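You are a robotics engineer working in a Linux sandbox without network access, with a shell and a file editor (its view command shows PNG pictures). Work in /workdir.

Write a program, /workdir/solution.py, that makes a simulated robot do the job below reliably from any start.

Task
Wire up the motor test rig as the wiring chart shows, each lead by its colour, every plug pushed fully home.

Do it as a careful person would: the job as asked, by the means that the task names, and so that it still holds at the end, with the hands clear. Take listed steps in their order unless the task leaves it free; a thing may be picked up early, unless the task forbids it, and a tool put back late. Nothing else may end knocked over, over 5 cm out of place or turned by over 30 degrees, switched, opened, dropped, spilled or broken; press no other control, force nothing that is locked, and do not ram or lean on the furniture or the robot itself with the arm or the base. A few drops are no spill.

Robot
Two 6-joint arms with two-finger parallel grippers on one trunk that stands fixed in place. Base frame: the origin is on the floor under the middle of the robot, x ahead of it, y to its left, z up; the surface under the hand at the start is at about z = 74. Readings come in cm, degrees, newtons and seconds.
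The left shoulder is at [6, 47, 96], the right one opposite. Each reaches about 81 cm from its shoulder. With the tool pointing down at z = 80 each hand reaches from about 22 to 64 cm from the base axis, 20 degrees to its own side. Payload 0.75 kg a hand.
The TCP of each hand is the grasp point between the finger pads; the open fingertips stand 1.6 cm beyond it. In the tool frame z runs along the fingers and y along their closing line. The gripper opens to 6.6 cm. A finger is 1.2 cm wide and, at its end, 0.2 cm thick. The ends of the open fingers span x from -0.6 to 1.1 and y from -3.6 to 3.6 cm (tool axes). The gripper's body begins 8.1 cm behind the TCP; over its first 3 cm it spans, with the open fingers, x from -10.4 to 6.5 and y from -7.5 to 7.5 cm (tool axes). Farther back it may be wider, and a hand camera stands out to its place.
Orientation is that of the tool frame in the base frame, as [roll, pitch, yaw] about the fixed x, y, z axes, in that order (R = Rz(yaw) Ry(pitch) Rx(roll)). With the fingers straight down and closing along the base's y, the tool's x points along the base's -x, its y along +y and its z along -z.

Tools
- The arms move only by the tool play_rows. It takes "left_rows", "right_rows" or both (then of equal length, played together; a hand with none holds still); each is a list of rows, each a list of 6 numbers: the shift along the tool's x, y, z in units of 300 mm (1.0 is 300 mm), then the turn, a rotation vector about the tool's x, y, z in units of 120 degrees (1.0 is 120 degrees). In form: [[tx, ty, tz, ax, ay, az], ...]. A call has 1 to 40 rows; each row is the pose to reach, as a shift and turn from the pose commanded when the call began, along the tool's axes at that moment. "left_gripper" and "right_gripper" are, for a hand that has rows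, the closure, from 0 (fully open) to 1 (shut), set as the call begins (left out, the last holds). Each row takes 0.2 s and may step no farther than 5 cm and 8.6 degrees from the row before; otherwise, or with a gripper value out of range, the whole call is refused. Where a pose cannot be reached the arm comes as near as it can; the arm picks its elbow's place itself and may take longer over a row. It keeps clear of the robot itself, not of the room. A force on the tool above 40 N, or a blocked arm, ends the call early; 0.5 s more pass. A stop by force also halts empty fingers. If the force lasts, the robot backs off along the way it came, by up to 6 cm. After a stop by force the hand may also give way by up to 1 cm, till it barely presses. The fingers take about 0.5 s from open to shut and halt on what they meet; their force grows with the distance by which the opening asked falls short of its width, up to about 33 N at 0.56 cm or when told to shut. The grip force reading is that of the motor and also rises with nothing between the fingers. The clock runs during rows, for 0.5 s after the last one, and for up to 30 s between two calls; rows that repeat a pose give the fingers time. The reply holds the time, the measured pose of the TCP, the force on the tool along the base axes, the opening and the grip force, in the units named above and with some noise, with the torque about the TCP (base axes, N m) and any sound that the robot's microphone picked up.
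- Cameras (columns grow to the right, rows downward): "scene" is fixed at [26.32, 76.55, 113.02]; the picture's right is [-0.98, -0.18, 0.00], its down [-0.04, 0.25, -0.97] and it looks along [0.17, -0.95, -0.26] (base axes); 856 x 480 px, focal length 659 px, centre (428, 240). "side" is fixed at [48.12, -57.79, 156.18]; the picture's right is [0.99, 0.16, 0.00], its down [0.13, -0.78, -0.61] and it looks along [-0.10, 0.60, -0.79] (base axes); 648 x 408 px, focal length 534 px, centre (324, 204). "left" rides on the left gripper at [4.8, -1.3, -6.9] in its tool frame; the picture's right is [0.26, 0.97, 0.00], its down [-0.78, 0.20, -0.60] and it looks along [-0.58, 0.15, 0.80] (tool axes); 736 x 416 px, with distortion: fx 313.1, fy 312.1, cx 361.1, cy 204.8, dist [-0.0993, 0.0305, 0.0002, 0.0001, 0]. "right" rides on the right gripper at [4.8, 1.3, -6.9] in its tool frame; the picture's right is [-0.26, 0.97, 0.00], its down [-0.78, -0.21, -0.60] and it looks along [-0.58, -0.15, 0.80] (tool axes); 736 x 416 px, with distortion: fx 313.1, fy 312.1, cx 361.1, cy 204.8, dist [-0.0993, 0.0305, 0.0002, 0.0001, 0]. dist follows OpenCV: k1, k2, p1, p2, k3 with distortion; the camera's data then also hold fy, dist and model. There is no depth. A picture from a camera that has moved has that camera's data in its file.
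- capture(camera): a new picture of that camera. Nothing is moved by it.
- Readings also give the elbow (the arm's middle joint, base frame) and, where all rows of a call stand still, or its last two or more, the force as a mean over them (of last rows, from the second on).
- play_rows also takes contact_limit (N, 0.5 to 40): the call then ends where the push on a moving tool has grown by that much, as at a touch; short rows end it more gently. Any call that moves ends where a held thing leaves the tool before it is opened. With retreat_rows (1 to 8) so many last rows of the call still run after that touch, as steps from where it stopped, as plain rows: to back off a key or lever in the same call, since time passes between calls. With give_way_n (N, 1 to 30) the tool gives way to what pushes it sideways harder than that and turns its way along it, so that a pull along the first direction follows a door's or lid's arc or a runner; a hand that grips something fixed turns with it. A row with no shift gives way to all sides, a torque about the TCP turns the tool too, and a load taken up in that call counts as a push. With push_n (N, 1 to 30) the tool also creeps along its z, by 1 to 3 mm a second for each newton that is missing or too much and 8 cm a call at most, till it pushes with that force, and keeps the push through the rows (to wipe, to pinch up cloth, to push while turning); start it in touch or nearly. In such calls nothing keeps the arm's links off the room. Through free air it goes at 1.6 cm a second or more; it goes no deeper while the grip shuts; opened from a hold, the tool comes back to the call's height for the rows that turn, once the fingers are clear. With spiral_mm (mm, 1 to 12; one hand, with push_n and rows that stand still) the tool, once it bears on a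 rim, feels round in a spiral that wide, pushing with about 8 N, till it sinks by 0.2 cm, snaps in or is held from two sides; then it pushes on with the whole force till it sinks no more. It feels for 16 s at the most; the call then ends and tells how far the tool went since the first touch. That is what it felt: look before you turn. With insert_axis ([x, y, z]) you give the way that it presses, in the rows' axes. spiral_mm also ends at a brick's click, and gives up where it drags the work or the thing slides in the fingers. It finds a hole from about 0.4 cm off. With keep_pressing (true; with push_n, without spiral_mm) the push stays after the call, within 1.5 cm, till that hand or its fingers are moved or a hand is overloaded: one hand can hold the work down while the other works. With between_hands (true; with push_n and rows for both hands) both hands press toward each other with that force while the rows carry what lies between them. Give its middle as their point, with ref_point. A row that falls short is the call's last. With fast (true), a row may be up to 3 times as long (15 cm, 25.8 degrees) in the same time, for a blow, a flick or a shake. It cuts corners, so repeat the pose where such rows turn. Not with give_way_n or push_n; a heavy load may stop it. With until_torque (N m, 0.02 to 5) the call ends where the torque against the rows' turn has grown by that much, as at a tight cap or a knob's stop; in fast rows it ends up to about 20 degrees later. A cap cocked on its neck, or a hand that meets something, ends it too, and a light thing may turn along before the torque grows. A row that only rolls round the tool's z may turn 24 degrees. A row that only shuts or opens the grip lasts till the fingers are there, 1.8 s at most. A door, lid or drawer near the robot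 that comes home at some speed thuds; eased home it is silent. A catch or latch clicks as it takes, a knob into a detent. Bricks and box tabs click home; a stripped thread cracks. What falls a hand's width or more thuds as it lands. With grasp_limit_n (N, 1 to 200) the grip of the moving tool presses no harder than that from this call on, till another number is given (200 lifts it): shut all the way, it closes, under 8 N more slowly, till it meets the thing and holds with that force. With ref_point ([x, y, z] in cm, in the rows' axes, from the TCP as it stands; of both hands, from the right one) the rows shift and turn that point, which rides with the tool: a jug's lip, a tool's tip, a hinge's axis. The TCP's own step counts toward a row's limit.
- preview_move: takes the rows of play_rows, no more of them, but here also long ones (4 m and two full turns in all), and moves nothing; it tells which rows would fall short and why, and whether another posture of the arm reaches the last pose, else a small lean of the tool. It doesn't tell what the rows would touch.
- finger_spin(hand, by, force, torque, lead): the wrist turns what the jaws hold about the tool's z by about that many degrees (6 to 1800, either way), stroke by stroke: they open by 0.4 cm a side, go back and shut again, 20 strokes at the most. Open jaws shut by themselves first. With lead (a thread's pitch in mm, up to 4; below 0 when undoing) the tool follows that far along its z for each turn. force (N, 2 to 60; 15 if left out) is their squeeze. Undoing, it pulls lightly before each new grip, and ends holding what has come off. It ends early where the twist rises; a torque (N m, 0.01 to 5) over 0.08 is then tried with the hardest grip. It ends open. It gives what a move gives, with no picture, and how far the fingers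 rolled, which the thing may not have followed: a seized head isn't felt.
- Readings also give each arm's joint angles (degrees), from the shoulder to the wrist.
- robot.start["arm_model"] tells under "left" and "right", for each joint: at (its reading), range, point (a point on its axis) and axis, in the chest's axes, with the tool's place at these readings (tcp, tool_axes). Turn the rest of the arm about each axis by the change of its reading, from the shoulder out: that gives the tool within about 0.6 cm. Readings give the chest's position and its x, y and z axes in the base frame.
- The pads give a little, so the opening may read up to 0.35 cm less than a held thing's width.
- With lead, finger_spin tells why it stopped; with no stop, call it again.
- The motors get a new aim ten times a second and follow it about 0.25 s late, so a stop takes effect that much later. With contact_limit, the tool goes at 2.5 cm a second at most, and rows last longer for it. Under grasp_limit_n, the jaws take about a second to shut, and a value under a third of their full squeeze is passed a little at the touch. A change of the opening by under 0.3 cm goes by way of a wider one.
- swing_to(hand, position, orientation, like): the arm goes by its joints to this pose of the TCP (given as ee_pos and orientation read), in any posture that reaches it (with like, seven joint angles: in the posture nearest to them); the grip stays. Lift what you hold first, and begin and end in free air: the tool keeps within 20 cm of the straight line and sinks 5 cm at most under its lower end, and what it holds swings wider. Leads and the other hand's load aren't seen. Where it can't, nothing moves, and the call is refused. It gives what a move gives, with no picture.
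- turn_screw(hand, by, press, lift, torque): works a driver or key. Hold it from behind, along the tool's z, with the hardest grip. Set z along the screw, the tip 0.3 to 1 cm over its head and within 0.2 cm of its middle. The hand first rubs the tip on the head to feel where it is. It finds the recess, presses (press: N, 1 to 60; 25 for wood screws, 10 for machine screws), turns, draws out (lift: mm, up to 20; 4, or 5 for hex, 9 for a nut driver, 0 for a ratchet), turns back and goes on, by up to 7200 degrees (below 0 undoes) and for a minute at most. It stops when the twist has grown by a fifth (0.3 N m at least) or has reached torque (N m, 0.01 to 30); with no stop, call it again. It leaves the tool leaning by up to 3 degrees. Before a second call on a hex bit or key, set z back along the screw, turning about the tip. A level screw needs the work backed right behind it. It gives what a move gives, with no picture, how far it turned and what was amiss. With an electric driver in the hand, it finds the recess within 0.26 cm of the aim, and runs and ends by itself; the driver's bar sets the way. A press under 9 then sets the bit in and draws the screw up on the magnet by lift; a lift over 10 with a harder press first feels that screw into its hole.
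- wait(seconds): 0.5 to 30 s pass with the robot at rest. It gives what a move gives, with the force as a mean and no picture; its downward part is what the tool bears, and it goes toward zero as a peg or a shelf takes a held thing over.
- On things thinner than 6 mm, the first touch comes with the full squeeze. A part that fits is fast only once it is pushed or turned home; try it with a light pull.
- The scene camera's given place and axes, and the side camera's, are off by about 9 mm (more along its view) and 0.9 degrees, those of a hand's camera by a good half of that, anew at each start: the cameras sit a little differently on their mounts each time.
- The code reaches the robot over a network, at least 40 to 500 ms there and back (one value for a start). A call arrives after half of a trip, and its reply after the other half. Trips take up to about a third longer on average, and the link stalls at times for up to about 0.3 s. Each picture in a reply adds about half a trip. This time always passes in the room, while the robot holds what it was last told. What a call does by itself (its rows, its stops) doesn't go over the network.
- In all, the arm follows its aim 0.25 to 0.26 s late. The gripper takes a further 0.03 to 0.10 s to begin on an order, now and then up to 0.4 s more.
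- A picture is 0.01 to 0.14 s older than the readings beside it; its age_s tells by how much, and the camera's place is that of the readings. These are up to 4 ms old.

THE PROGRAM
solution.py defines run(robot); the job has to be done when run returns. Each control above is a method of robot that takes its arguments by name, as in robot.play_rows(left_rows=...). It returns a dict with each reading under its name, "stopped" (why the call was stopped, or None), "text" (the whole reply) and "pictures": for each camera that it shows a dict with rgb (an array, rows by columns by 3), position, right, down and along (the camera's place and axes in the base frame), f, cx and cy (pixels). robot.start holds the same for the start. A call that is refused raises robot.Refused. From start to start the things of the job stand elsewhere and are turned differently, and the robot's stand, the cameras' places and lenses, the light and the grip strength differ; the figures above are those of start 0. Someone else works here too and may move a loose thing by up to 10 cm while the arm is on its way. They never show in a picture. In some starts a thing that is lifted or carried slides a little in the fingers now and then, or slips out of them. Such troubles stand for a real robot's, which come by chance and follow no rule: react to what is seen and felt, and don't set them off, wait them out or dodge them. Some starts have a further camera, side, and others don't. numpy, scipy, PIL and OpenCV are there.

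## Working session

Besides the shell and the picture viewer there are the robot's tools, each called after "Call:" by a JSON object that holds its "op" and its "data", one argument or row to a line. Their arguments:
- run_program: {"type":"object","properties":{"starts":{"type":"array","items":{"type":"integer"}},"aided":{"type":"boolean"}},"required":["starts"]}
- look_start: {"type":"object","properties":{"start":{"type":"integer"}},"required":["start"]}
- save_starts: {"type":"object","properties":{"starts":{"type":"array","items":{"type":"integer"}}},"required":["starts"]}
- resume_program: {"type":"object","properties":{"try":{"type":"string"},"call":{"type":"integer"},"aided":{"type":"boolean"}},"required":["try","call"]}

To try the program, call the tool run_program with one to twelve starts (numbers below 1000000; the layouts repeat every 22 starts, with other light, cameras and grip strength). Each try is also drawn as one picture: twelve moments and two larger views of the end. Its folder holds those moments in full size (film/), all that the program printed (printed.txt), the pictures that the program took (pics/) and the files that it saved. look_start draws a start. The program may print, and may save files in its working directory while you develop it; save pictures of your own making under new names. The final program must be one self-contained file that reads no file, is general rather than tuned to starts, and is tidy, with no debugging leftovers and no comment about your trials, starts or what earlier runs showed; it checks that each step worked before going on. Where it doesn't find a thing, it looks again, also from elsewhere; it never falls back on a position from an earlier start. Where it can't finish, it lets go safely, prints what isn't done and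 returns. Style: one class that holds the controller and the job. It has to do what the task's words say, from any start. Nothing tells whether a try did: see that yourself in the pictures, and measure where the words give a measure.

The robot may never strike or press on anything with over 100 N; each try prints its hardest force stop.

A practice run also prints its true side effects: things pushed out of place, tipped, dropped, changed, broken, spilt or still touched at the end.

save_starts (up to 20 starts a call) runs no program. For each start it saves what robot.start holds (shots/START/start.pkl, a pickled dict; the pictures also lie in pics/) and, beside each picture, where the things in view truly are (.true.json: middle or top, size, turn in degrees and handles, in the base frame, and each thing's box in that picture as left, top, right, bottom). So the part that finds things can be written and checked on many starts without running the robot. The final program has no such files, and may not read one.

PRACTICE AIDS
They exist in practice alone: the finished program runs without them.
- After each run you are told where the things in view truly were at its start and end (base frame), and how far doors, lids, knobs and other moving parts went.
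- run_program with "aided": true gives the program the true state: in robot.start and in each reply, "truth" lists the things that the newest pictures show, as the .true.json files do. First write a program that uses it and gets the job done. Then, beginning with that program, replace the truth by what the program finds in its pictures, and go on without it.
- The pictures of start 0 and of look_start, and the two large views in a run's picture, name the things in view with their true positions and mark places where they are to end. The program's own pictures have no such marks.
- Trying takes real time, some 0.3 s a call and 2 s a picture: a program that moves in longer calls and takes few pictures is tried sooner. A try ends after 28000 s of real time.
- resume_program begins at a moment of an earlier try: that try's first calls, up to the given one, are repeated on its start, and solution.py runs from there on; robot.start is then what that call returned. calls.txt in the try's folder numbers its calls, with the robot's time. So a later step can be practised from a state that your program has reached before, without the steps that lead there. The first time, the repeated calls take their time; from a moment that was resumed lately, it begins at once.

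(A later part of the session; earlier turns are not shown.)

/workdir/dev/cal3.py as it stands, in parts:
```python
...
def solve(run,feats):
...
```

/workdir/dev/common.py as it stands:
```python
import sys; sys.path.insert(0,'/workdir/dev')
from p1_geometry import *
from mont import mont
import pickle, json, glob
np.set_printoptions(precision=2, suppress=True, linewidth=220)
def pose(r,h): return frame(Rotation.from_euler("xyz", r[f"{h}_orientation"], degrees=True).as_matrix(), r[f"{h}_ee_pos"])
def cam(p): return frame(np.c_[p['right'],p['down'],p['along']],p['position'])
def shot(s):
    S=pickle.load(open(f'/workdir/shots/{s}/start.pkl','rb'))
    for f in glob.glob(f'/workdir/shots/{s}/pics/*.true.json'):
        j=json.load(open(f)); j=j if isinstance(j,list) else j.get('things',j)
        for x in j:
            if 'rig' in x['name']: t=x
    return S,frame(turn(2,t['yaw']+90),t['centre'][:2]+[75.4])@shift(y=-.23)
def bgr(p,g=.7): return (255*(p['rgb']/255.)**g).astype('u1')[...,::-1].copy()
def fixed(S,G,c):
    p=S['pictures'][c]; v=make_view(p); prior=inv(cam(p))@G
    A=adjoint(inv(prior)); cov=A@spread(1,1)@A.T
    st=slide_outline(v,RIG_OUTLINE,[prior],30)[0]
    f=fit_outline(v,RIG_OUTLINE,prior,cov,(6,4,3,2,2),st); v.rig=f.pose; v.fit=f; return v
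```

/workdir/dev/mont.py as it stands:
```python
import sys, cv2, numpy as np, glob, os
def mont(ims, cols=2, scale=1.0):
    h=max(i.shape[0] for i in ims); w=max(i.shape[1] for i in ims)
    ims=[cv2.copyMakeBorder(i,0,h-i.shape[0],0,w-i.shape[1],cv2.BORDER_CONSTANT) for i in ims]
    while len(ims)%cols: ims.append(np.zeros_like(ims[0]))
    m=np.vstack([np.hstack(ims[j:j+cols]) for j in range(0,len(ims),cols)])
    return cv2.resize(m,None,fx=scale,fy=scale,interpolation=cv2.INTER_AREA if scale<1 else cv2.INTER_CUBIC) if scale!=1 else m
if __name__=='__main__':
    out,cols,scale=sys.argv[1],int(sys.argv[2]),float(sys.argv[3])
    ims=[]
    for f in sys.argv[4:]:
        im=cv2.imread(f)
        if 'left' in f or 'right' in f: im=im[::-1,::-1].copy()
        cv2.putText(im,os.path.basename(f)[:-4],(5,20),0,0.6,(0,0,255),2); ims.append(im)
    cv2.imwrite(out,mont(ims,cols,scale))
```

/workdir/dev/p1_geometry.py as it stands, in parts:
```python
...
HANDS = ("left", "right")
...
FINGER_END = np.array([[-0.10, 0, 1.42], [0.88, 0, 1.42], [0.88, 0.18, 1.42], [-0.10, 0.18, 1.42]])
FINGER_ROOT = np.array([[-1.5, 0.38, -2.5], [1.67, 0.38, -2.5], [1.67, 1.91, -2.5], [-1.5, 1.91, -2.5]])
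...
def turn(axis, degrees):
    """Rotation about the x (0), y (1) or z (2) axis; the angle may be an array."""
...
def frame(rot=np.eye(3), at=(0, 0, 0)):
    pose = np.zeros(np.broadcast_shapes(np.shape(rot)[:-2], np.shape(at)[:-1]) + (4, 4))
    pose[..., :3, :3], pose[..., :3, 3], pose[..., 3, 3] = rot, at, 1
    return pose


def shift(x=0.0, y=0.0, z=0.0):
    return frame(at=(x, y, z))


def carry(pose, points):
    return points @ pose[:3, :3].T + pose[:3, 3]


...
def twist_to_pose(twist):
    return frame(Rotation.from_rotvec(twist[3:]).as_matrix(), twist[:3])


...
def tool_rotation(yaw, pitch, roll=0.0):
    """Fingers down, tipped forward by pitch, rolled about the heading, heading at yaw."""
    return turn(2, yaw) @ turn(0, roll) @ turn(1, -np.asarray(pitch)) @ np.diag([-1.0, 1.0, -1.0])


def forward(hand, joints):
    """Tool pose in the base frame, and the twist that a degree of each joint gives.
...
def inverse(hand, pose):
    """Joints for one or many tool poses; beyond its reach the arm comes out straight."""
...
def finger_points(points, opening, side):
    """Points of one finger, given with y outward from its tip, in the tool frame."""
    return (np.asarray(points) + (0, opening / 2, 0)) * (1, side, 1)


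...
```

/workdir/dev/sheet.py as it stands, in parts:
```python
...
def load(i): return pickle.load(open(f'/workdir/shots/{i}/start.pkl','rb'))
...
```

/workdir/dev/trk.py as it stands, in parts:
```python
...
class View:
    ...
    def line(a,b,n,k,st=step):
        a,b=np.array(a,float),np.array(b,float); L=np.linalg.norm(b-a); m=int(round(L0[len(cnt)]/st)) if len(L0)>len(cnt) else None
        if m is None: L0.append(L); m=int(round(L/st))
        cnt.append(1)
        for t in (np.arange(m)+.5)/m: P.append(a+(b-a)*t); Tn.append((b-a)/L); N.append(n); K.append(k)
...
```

View /workdir/v/a.png

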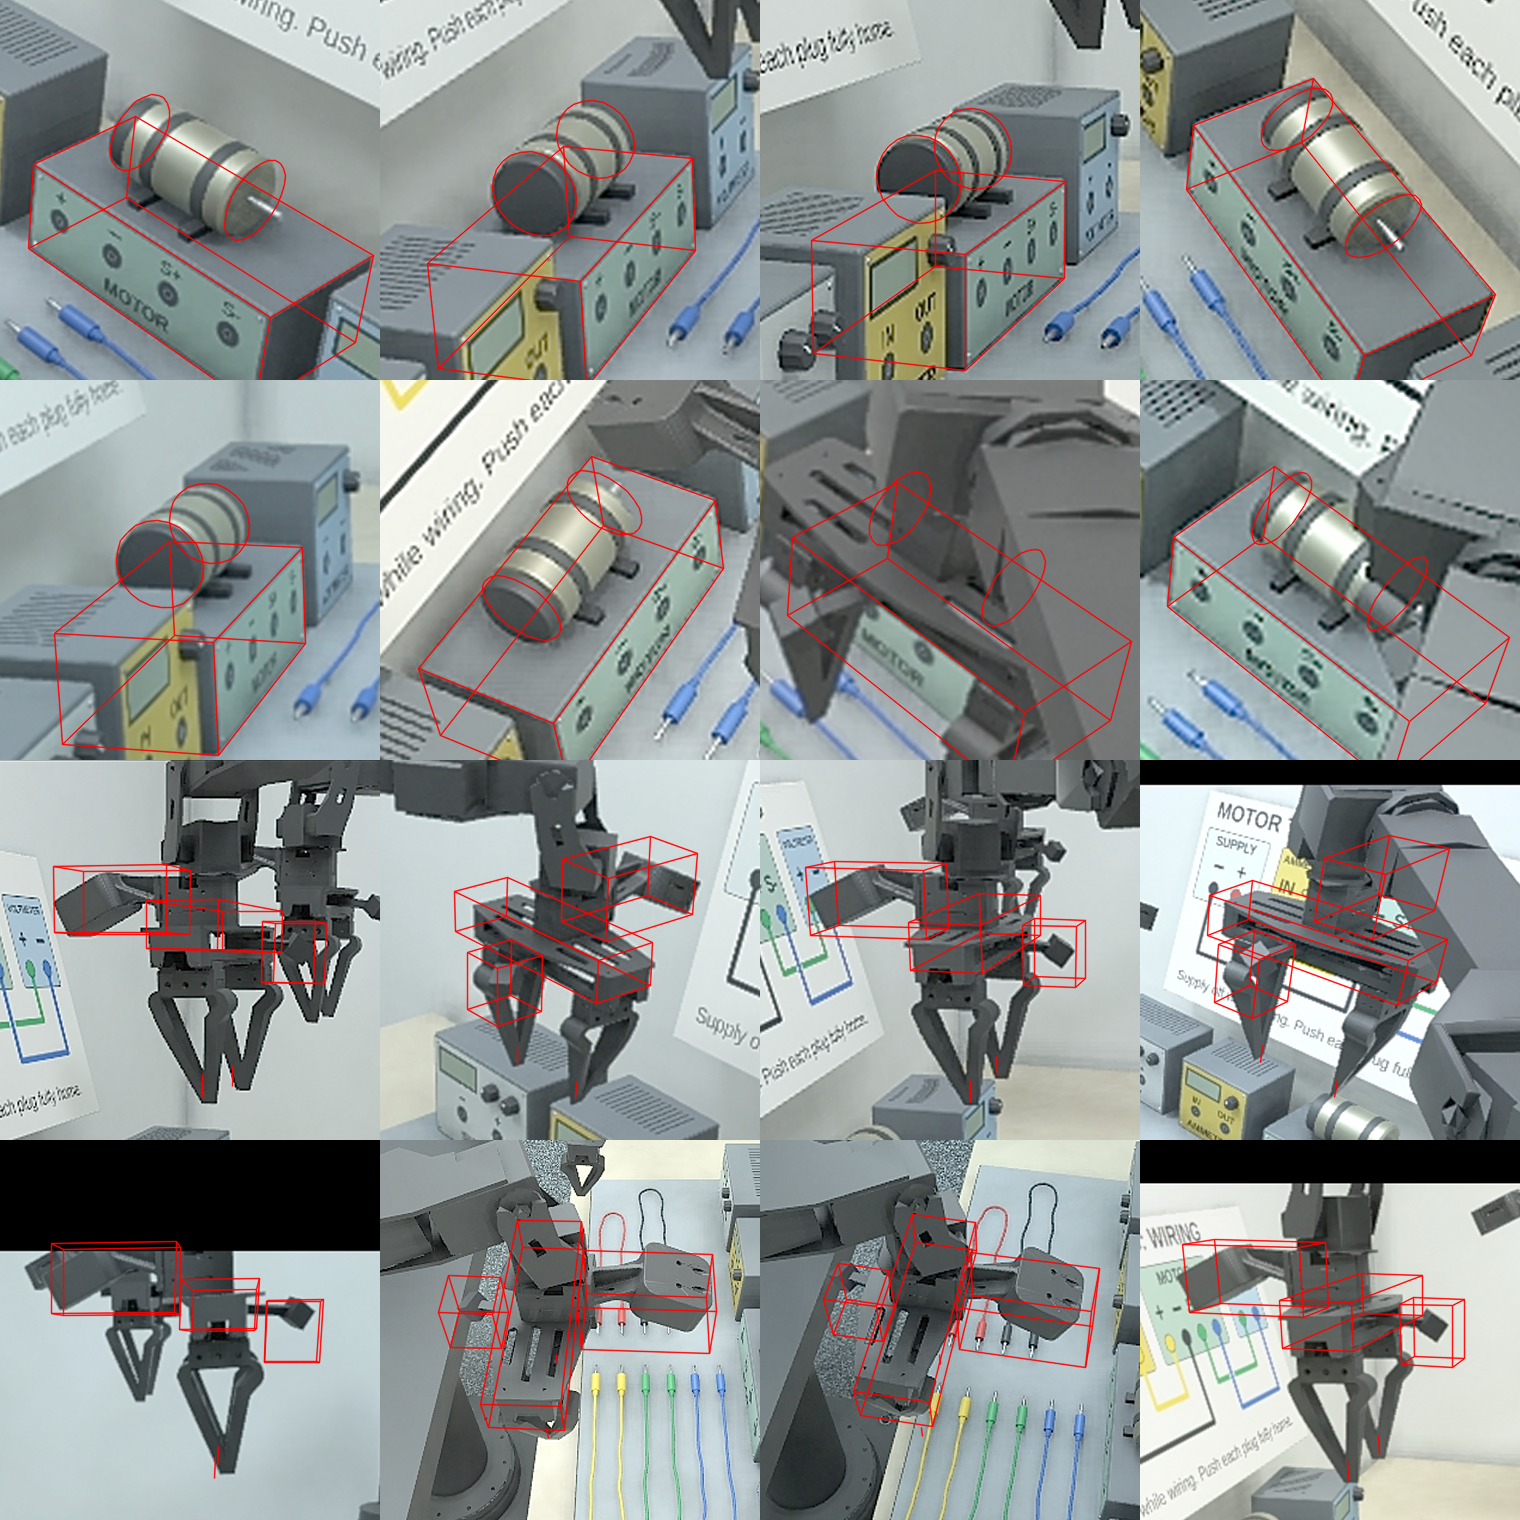

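```bash
cd /workdir && cat > dev/pl1.py <<'EOF'
from common import *
def box_points(low,high,step=2.0):
    axes=[np.linspace(a,b,int(np.ceil((b-a)/step))+1) for a,b in zip(low,high)]
    p=np.array(list(product(*axes))); return p[((p==low)|(p==high)).sum(1)>=2]
BODY=np.vstack([box_points(*b) for b in (((-2.2,-7.5,-10.4),(2.2,7.5,-7.4)),((-11.2,-2.3,-13.6),(-3,2.3,-9)),((3,-2.4,-9.6),(6.5,2.4,-6.8)),((-3.5,-3.5,-23),(3.5,3.5,-10)))])
def fingers(op):
    w=(FINGER_END+(FINGER_ROOT-FINGER_END)*np.linspace(0,1.35,7)[:,None,None]).reshape(-1,3)
    k=np.array(list(product((-2.5,0,2.7),(.7,2.8),(-4.4,-5.5,-7.4))))
    return np.vstack([finger_points(np.vstack([w,k]),op,s) for s in(1,-1)])
OBST=np.array([((6.5,19.9,-2),(16,34.7,10.8)),((6.5,5.6,-2),(16,17,10.8)),((6.5,-17.1,-2),(16,2.7,6.9)),((6.5,-31.9,-2),(16,-20.5,10.8)),((8.6,-13.5,0),(14,-2.1,12.6)),
  ((5.2,21.1,7.6),(7,26,9.6)),((5.2,6.9,7.6),(7,8.9,9.6)),((5.2,-30.7,7.6),(7,-28.7,9.6)),((15,-90,13),(90,90,90))],float)
def gap(P,boxes):
    d=np.maximum(boxes[:,0]-P[...,None,:],P[...,None,:]-boxes[:,1])
    return (norm(np.maximum(d,0),axis=-1)+np.minimum(d.max(-1),0)).min((-1,-2))
def place(T,P): return np.einsum('...ij,pj->...pi',T[...,:3,:3],P)+T[...,None,:3,3]
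def clear(G,T,op,plugged=()):
    boxes=np.array(list(OBST)+[((2,y-.6,3.3),(7,y+.6,4.5)) for y in plugged])
    stand=np.array([((-60,-80,0),(18,80,83.3))],float)
    B=place(T,BODY); F=place(T,fingers(op))
    return np.minimum.reduce([gap(B,boxes)-.5,gap(place(G@T,BODY),stand)-.5,B[...,2].min(-1)-1.8,gap(F,boxes),gap(place(G@T,fingers(op)),stand)])
def hold(th):
    R=tool_rotation(0,th); return frame(R,np.array([-.15,0,0.05])-R@np.array([.39,0,1.0]))
def strain(q):
    over=lambda x,s:np.maximum(x/s,0)**2
    bad=(q[...,2]<26)|(q[...,1]>-10)|(q[...,4]<14)|(q[...,4]>120)|(np.abs(q[...,[3,5]]).max(-1)>168)
    return np.where(bad,np.inf,over(50-q[...,2],15)+over(28-q[...,4],8))
def reading(h,G,T):
    q=inverse(h,G@T); d=inverse(h,G@shift(x=.1)@T)-q
    P,tw=forward(h,q); tw=np.degrees(tw); W=P[:3,3]-20*P[:3,2]
    J=(tw[:3,:3]+np.cross(tw[3:,:3].T,W).T)/100
    tau=np.where(d[:3]>0,[-.5,-1.6,-1.7],[.5,3.3,2.0]); F=np.linalg.solve(J.T,tau)-19*G[:3,0]; return norm(F)
PL={'blue':[(3.3,-5.55,90),(-.3,-5.55,90)],'green':[(-3.7,-5.55,90),(-7.3,-5.55,90)],'black':[(-3.7,6,-90),(-7.3,6,-90)],'yellow':[(-10.7,-5.55,90),(-14.3,-5.55,90)],'red':[(-10.7,6,-90),(-14.3,6,-90)]}
SO={'blue':[-28.8,-14.4],'green':[-23.6,-9.6],'black':[30.1,-4.8],'yellow':[0,8.7],'red':[24.5,13.9]}
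def cc(c): return np.where(c<.25,np.inf,(np.maximum(1.0-c,0)/.5)**2)
def best(G,p,y,plugged):
    out=[]
    for h in HANDS:
        for th in (15,20,25,30,35,40):
            r1=np.arange(-25,26,5.); T1=frame(turn(2,p[2])@turn(0,r1),(p[0],p[1],.6))@hold(th); q1=inverse(h,G@T1); g1=clear(G,T1,2.6,plugged)
            c1=strain(q1)+cc(g1)+(r1/12)**2
            r2=np.arange(-45,46,5.); T2=frame(turn(0,r2),(5.2,y,3.9))@hold(th); q2=inverse(h,G@T2); g2=np.minimum(clear(G,T2,1.1,plugged),clear(G,T2,2.0,plugged)+.2)
            c2=strain(q2)+strain(inverse(h,G@shift(x=-6)@T2))+cc(g2)+(r2/25)**2+(np.maximum(70-q2[:,2],0)/12)**2
            i,j=c1.argmin(),c2.argmin()
            out.append((c1[i]+c2[j]+((th-28)/8)**2,h,th,r1[i],r2[j],q1[i,2],q2[j,2],g1[i],g2[j],reading(h,G,T2[j]) if np.isfinite(c2[j]) else 0,c1[i],c2[j]))
    return min(out)
if __name__=='__main__':
  for s in range(22):
    S,G=shot(s); plugged=[]; line=[]
    for c in PL:
        for p,y in zip(PL[c],SO[c]):
            b=best(G,p,y,plugged); plugged.append(y)
            line.append('%s %4.1f %s%d %+d %+d b%d/%d F%d'%(c[:3],b[0],b[1][0],b[2],b[3],b[4],b[5],b[6],b[9]) if b[0]>4 and np.isfinite(b[0]) else (c[:3]+' INF' if b[0]>4 else ''))
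    print(s,G[:2,3].round(),' | '.join(l for l in line if l))
EOF
time python3 dev/pl1.py
```

```text
0 [48. -9.] blu  8.9 r35 -25 -15 b87/101 F30 | bla  5.9 r20 +20 +10 b29/67 F34 | yel  4.6 r35 +0 +20 b109/52 F36
1 [48.  5.] blu  9.8 r25 -25 -40 b60/62 F34 | yel  7.1 r35 +0 +30 b80/47 F37 | yel INF
2 [43. -7.] blu  9.6 r35 -25 -15 b98/112 F30
3 [46. -2.] blu  9.4 r35 -25 -15 b81/96 F31 | bla  8.3 l35 +0 -30 b83/41 F40 | yel  8.1 r40 +0 +25 b104/44 F39
4 [47. -3.] blu  8.9 r35 -25 -15 b79/95 F31 | bla  8.9 l35 +0 -35 b81/43 F38 | yel  7.9 r40 +0 +25 b104/45 F39
5 [48. 11.] blu  7.3 r30 -25 +5 b41/82 F31 | gre  4.3 r30 +0 +25 b50/49 F37
6 [40.  3.] blu 11.1 r20 -20 -45 b74/76 F31 | yel  9.0 r35 +10 +35 b98/45 F37
7 [47. -8.] blu  8.9 r35 -25 -15 b88/102 F30 | bla  5.3 r20 +15 +10 b26/68 F34 | yel  4.2 r35 +0 +20 b110/54 F36
8 [47. -7.] blu  8.5 r35 -25 -20 b85/97 F31 | bla  5.0 r20 +15 +10 b28/65 F35 | yel  4.7 r35 +0 +20 b108/53 F36
9 [51. -8.] blu  8.6 r35 -25 -15 b80/95 F31 | bla  9.5 r15 +20 +20 b28/60 F36 | yel  6.9 r40 +0 +25 b105/50 F37
10 [ 47. -15.] blu  8.4 r35 -25 -25 b94/103 F30
11 [ 42. -17.] blu INF
12 [49.  4.] blu  9.1 r35 -25 -5 b62/88 F31 | bla  4.4 l35 +0 -20 b88/49 F37 | yel  8.6 r35 +0 +30 b78/44 F39 | yel INF
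13 [50. -5.] blu  9.1 r35 -25 -15 b79/95 F31 | bla 19.5 l40 +0 -40 b72/30 F48 | yel  8.6 r40 +0 +25 b103/43 F40
14 [47. 15.] blu  9.1 r35 -25 +0 b29/71 F33 | blu  7.0 r35 -15 +20 b33/51 F37
15 [40. -5.] blu 13.5 r20 -20 -45 b91/91 F30
16 [51. -9.] blu  8.2 r35 -25 -20 b79/92 F31 | bla  6.8 r20 +20 +15 b27/62 F35 | yel  6.0 r40 +0 +20 b105/50 F37
17 [48.  2.] blu 10.4 r25 -25 -40 b67/69 F33 | bla  5.4 l35 +0 -25 b86/49 F37 | yel  4.2 r30 +0 +25 b83/50 F37 | yel 17.3 r40 +0 +40 b95/33 F45
18 [38.  1.] blu 11.7 r20 -20 -45 b80/82 F30 | yel  9.2 r35 +20 +30 b98/49 F35
19 [50. -4.] blu  9.1 r35 -25 -15 b77/93 F31 | bla 18.0 l40 +0 -40 b73/34 F45 | yel 10.1 r40 +0 +30 b101/43 F39
20 [44.  8.] blu  9.8 r25 -25 -40 b61/64 F33 | yel  5.1 l30 -10 +5 b28/82 F31
21 [48. -2.] blu 10.0 r35 -25 -10 b77/97 F30 | bla 10.4 l35 +0 -30 b78/38 F43 | yel 11.3 r40 +0 +35 b101/43 F39
real	1m53.662s
user	1m39.557s
sys	0m13.677s
```

```bash
cd /workdir && cat > dev/pl2.py <<'EOF'
from pl1 import *
S,G=shot(0)
for yaw in (0,-10,-20,-30):
  for th in (15,25,35):
    r1=np.arange(-25,1,5.); T=frame(turn(2,90+yaw)@turn(0,r1),(3.3,-5.55,.6))@hold(th)
    B=place(T,BODY); print(yaw,th,'body',gap(B,OBST),'floor',B[...,2].min(-1),'fing',gap(place(T,fingers(2.4)),OBST))
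S,G=shot(11)
for th in (15,20,25,30,35,40):
    r2=np.arange(-45,46,10.); T=frame(turn(0,r2),(5.2,-28.8,3.9))@hold(th); B=place(T,BODY)
    print(th,'q4',inverse('right',G@T)[:,4].round(),inverse('right',G@shift(x=-6)@T)[:,4].round(),'body',gap(B,OBST).round(1),'fing',gap(place(T,fingers(1.1)),OBST))
EOF
python3 dev/pl2.py
```

```text
0 15 body [ 1.75  0.88  0.05 -0.75 -1.5  -2.2 ] floor [4.4  5.27 5.78 6.09 6.37 6.6 ] fing [ 1.55  1.04  0.54  0.07 -0.38 -0.8 ]
0 25 body [ 1.42  0.61 -0.16 -0.89 -1.57 -2.2 ] floor [3.68 4.04 4.36 4.65 4.91 5.14] fing [ 1.25  0.8   0.36 -0.05 -0.44 -0.8 ]
0 35 body [ 0.99  0.27 -0.42 -1.06 -1.58 -2.2 ] floor [2.25 2.54 2.81 3.07 3.31 3.53] fing [ 0.91  0.52  0.15 -0.19 -0.51 -0.8 ]
-10 15 body [ 2.25  1.3   0.39 -0.49 -1.33 -2.12] floor [4.4  5.27 5.78 6.09 6.37 6.6 ] fing [ 1.8   1.42  0.88  0.34 -0.14 -0.61]
-10 25 body [ 2.4   1.54  0.63 -0.24 -1.07 -1.85] floor [3.68 4.04 4.36 4.65 4.91 5.14] fing [ 1.82  1.58  1.06  0.54  0.03 -0.45]
-10 35 body [ 2.18  1.46  0.79 -0.04 -0.84 -1.59] floor [2.25 2.54 2.81 3.07 3.31 3.53] fing [ 1.78  1.45  1.09  0.63  0.16 -0.29]
-20 15 body [ 2.36  1.46  0.58 -0.26 -1.06 -1.81] floor [4.4  5.27 5.78 6.09 6.37 6.6 ] fing [ 1.79  1.34  0.81  0.32 -0.14 -0.6 ]
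-20 25 body [ 2.85  1.95  1.09  0.25 -0.54 -1.29] floor [3.68 4.04 4.36 4.65 4.91 5.14] fing [ 1.81  1.7   1.18  0.64  0.19 -0.27]
-20 35 body [ 2.59  1.93  1.33  0.71 -0.06 -0.77] floor [2.25 2.54 2.81 3.07 3.31 3.53] fing [ 1.85  1.81  1.48  0.91  0.3  -0.17]
-30 15 body [ 2.56  1.72  0.92  0.14 -0.59 -1.28] floor [4.4  5.27 5.78 6.09 6.37 6.6 ] fing [ 1.81  1.32  0.8   0.33 -0.04 -0.46]
-30 25 body [ 3.29  2.47  1.67  0.9   0.17 -0.52] floor [3.68 4.04 4.36 4.65 4.91 5.14] fing [ 1.84  1.8   1.33  0.78  0.23 -0.13]
-30 35 body [ 3.49  2.74  1.99  1.22  0.46 -0.07] floor [2.25 2.54 2.81 3.07 3.31 3.53] fing [1.87 1.83 1.79 1.23 0.67 0.18]
15 q4 [57. 48. 40. 33. 29. 29. 34. 41. 49. 58.] [55. 46. 37. 28. 23. 23. 29. 37. 47. 56.] body [0.8 0.8 1.1 1.1 1.3 1.3 1.3 1.3 1.3 1.3] fing [ 0.06  0.04 -0.55 -0.46 -0.69 -0.54 -0.3  -0.74 -0.45 -0.65]
20 q4 [54. 44. 35. 27. 21. 22. 27. 36. 45. 54.] [53. 43. 33. 23. 16. 16. 24. 33. 44. 53.] body [1.2 0.9 1.9 1.9 2.3 2.5 2.4 2.3 2.4 2.5] fing [ 0.58  0.07 -0.43 -0.43 -0.43 -0.43 -0.32 -0.43 -0.43 -0.43]
25 q4 [51. 41. 31. 21. 14. 14. 22. 32. 42. 52.] [51. 41. 30. 19.  9.  9. 20. 31. 41. 52.] body [1.7 1.5 2.6 2.7 2.9 3.1 3.  2.9 3.  3.2] fing [ 0.65  0.1  -0.12 -0.12 -0.04 -0.04 -0.04 -0.04 -0.12 -0.12]
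30 q4 [49. 39. 28. 17.  7.  8. 18. 29. 40. 50.] [50. 40. 29. 18.  6.  7. 18. 30. 41. 51.] body [2.  1.8 3.1 3.4 3.6 3.5 3.4 3.5 3.6 3.8] fing [0.65 0.21 0.19 0.19 0.19 0.26 0.19 0.19 0.19 0.19]
35 q4 [49. 38. 28. 17.  7.  7. 18. 29. 39. 49.] [51. 41. 31. 20. 12. 12. 21. 31. 41. 51.] body [2.5 2.4 3.5 4.1 4.  3.9 3.8 3.8 3.9 4.2] fing [0.69 0.47 0.5  0.5  0.5  0.53 0.5  0.5  0.47 0.5 ]
40 q4 [49. 40. 30. 21. 14. 14. 21. 30. 40. 50.] [53. 44. 34. 26. 20. 20. 26. 35. 44. 53.] body [3.1 3.1 4.1 4.5 4.4 4.3 4.2 4.2 4.3 4.6] fing [0.8  0.64 0.67 0.79 0.8  0.8  0.8  0.8  0.64 0.67]
```

```bash
cd /workdir && cat > dev/k1.py <<'EOF'
from common import *
for run,base,calls in (('007_start0',(26,28),(34,36,38,40,42,44)),('005_start0',(29,),(38,40))):
    L=pickle.load(open(f'runs/{run}/log.pkl','rb')); h='left'; C=pose(L['start'],h); D={}
    for i,(n,kw,r) in enumerate(L['log']):
        if n!='play_rows': continue
        C=C@twist_to_pose(np.array(kw[f'{h}_rows'][-1])*np.r_[[30]*3,[np.radians(120)]*3]); M=pose(r,h); q=inverse(h,M)
        D[i+1]=(inverse(h,C)-q,np.array(r['left_wrist_force']),q,M,C[:3,3]-M[:3,3])
    l0=np.mean([D[k][0] for k in base],0); F0=np.mean([D[k][1] for k in base],0)
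    for k in calls:
        l,F,q,M,e=D[k]; tw=np.degrees(forward(h,q)[1]); dF=F-F0; p=carry(M,np.array([-1.,0,2]))
        tau=-(tw[:3].T/100@dF+tw[3:].T@np.cross(p/100,dF)); print(k,'dlag',l-l0,'tau',tau,'k',tau/(l-l0))
import os; print(os.listdir('runs/004_start0')); L=pickle.load(open('runs/004_start0/log.pkl','rb')); print(L.keys(),[ (type(x),len(x)) for x in L['log'][:2]]); print([type(y) if not isinstance(y,dict) else list(y)[:6] for y in L['log'][1]])
EOF
python3 dev/k1.py; cat dev/off2.py; cat runs/004_start0/solution.py | head -50
```

```text
34 dlag [ 0.15 -0.14  0.08  0.23 -0.22  0.15] tau [ 1.06 -0.3  -1.28  0.36 -0.49  0.  ] k [  7.22   2.15 -15.08   1.57   2.26   0.  ]
36 dlag [ 0.17 -0.11  0.03  0.3  -0.14  0.06] tau [ 0.61 -0.68 -1.39  0.3  -0.55  0.01] k [  3.64   6.24 -47.21   1.01   4.04   0.1 ]
38 dlag [ 0.24  0.07 -0.16  0.51 -0.3   0.02] tau [ 0.87 -0.14 -2.46  0.48 -1.29  0.02] k [ 3.67 -2.   15.63  0.94  4.33  1.17]
40 dlag [ 0.31  0.16 -0.31  0.67 -0.43  0.06] tau [ 1.71  0.53 -3.32  0.73 -1.85  0.03] k [ 5.46  3.38 10.66  1.09  4.33  0.48]
42 dlag [ 0.48  0.19 -0.34  0.77 -0.86  0.2 ] tau [ 1.93  0.43 -4.59  0.94 -2.6   0.05] k [ 4.03  2.26 13.53  1.22  3.01  0.23]
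44 dlag [ 0.45  0.18 -0.28  0.89 -0.88  0.04] tau [ 2.02  1.19 -4.28  0.9  -2.62  0.05] k [ 4.46  6.65 15.48  1.01  2.97  1.3 ]
38 dlag [ 0.4  -0.73 -0.77  0.96 -0.4  -0.14] tau [ 1.55 -3.3  -5.88  1.12 -2.34  0.03] k [ 3.84  4.53  7.6   1.17  5.81 -0.24]
40 dlag [ 0.67 -0.45 -1.25  0.88 -0.47  0.38] tau [ 1.9  -2.08 -6.94  1.31 -3.23  0.06] k [2.83 4.66 5.55 1.49 6.85 0.15]
['film', 'calls.txt', 'solution.py', 'printed.txt', 'pics', 'log.pkl', 'film.png']
dict_keys(['log', 'G', 'start']) [(<class 'dict'>, 5), (<class 'dict'>, 5)]
[<class 'str'>, <class 'str'>, <class 'str'>, <class 'str'>, <class 'str'>]
from p2_base import *
import pickle,sys,time
from mont import mont
np.set_printoptions(precision=2, suppress=True, linewidth=200)
ALL={}
for run in ('004_start0','004_start9','004_start2'):
    D=pickle.load(open(f'/workdir/runs/{run}/log.pkl','rb')); b=Base(SimpleNamespace(start=D['start'])); b.rig_guess=D['G']@shift(1,-1,75.4)
    for h in HANDS: b.learn_mount(make_view(D['start']['pictures'][h]),h)
    t=time.time(); R=[]
    for e in D['log']:
        h=e['cam']
        if h=='scene': continue
        b.reading=e['read']; v=make_view(e['pic'])
        if 3<b.opening(h)<4 and sum(s[0]==h and s[1] is None for s in b.sightings)<3: b.learn_mount(v,h)
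        b.hide_fingers(v,h); b.learn_pose(v,h); R.append((h,b.joints(h),v.fit,v.placed,e))
    print(run,time.time()-t,'placed',np.mean([r[3] for r in R]),'share',np.percentile([r[2].share for r in R],[5,25,50]))
    print(' rig',pose_to_twist(inv(D['G'])@b.rig())*[1,1,1,57.3,57.3,57.3])
    for h in HANDS:
        E=[]
        for hh,q,f,pl,e in R:
            if hh==h and pl and f.matched>100:
                E.append(pose_to_twist(b.mount(h)@b.predict(h,q)[0]@inv(f.pose)@inv(b.mount(h)))*[1,1,1,57.3,57.3,57.3])
        print(' ',h,b.errors[UNKNOWNS[h,'joints']],b.errors[UNKNOWNS[h,'mount']]*[1,1,1,57.3,57.3,57.3],'res',np.std(E,0))
    ALL[run]=(b.errors,b.rig_guess,R,D['start'])
pickle.dump(ALL,open('/workdir/dev/off2.pkl','wb'))
import sys, pickle; sys.path.insert(0,'/workdir/dev')
from kin import *
def run(robot):
    c=C(robot); rng=np.random.default_rng(int(abs(robot.start['left_ee_pos'][0]*100)))
    t=[x for x in robot.start['truth'] if 'rig' in x['name']][0]
    G=T(rz(t['yaw']+90),t['centre'][:2]+[0])
    park={'left':T(tool(0,10),[32,36,100]),'right':T(tool(0,10),[32,-36,100])}
    for h in park: c.go(h,park[h])
    for h,sg in(('left',1),('right',-1)):
        n=0; cur=park[h]
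        while n<36:
            kind=n//12
            if kind==0: M=G@T(tool(rng.uniform(-30,30),rng.uniform(10,32),rng.uniform(-30,30)),[rng.uniform(-13,-4),sg*rng.uniform(-10,34),rng.uniform(83,92)])
            elif kind==1: M=G@T(tool(rng.uniform(-5,5),rng.uniform(20,30),sg*rng.uniform(-30,10)),[rng.uniform(-4,0),sg*rng.uniform(-10,32),rng.uniform(81,82)])
            else: M=G@T(tool(-sg*rng.uniform(50,100),rng.uniform(15,30),rng.uniform(-15,15)),[rng.uniform(-14,-4),sg*rng.uniform(-4,20),rng.uniform(81,88)])
            if not ok(h,M) or np.linalg.norm(M[:3,3]-cur[:3,3])>22 and n%12: continue
            c.go(h,M,**{h+'_gripper':0 if n%6 else [0.5,0.82][n//6%2]},hold=2); c.cap(h); n+=1; cur=M
            if n%9==0: c.cap('scene')
        c.go(h,park[h])
    pickle.dump(dict(log=c.log,G=G,start=robot.start),open('log.pkl','wb'))
```

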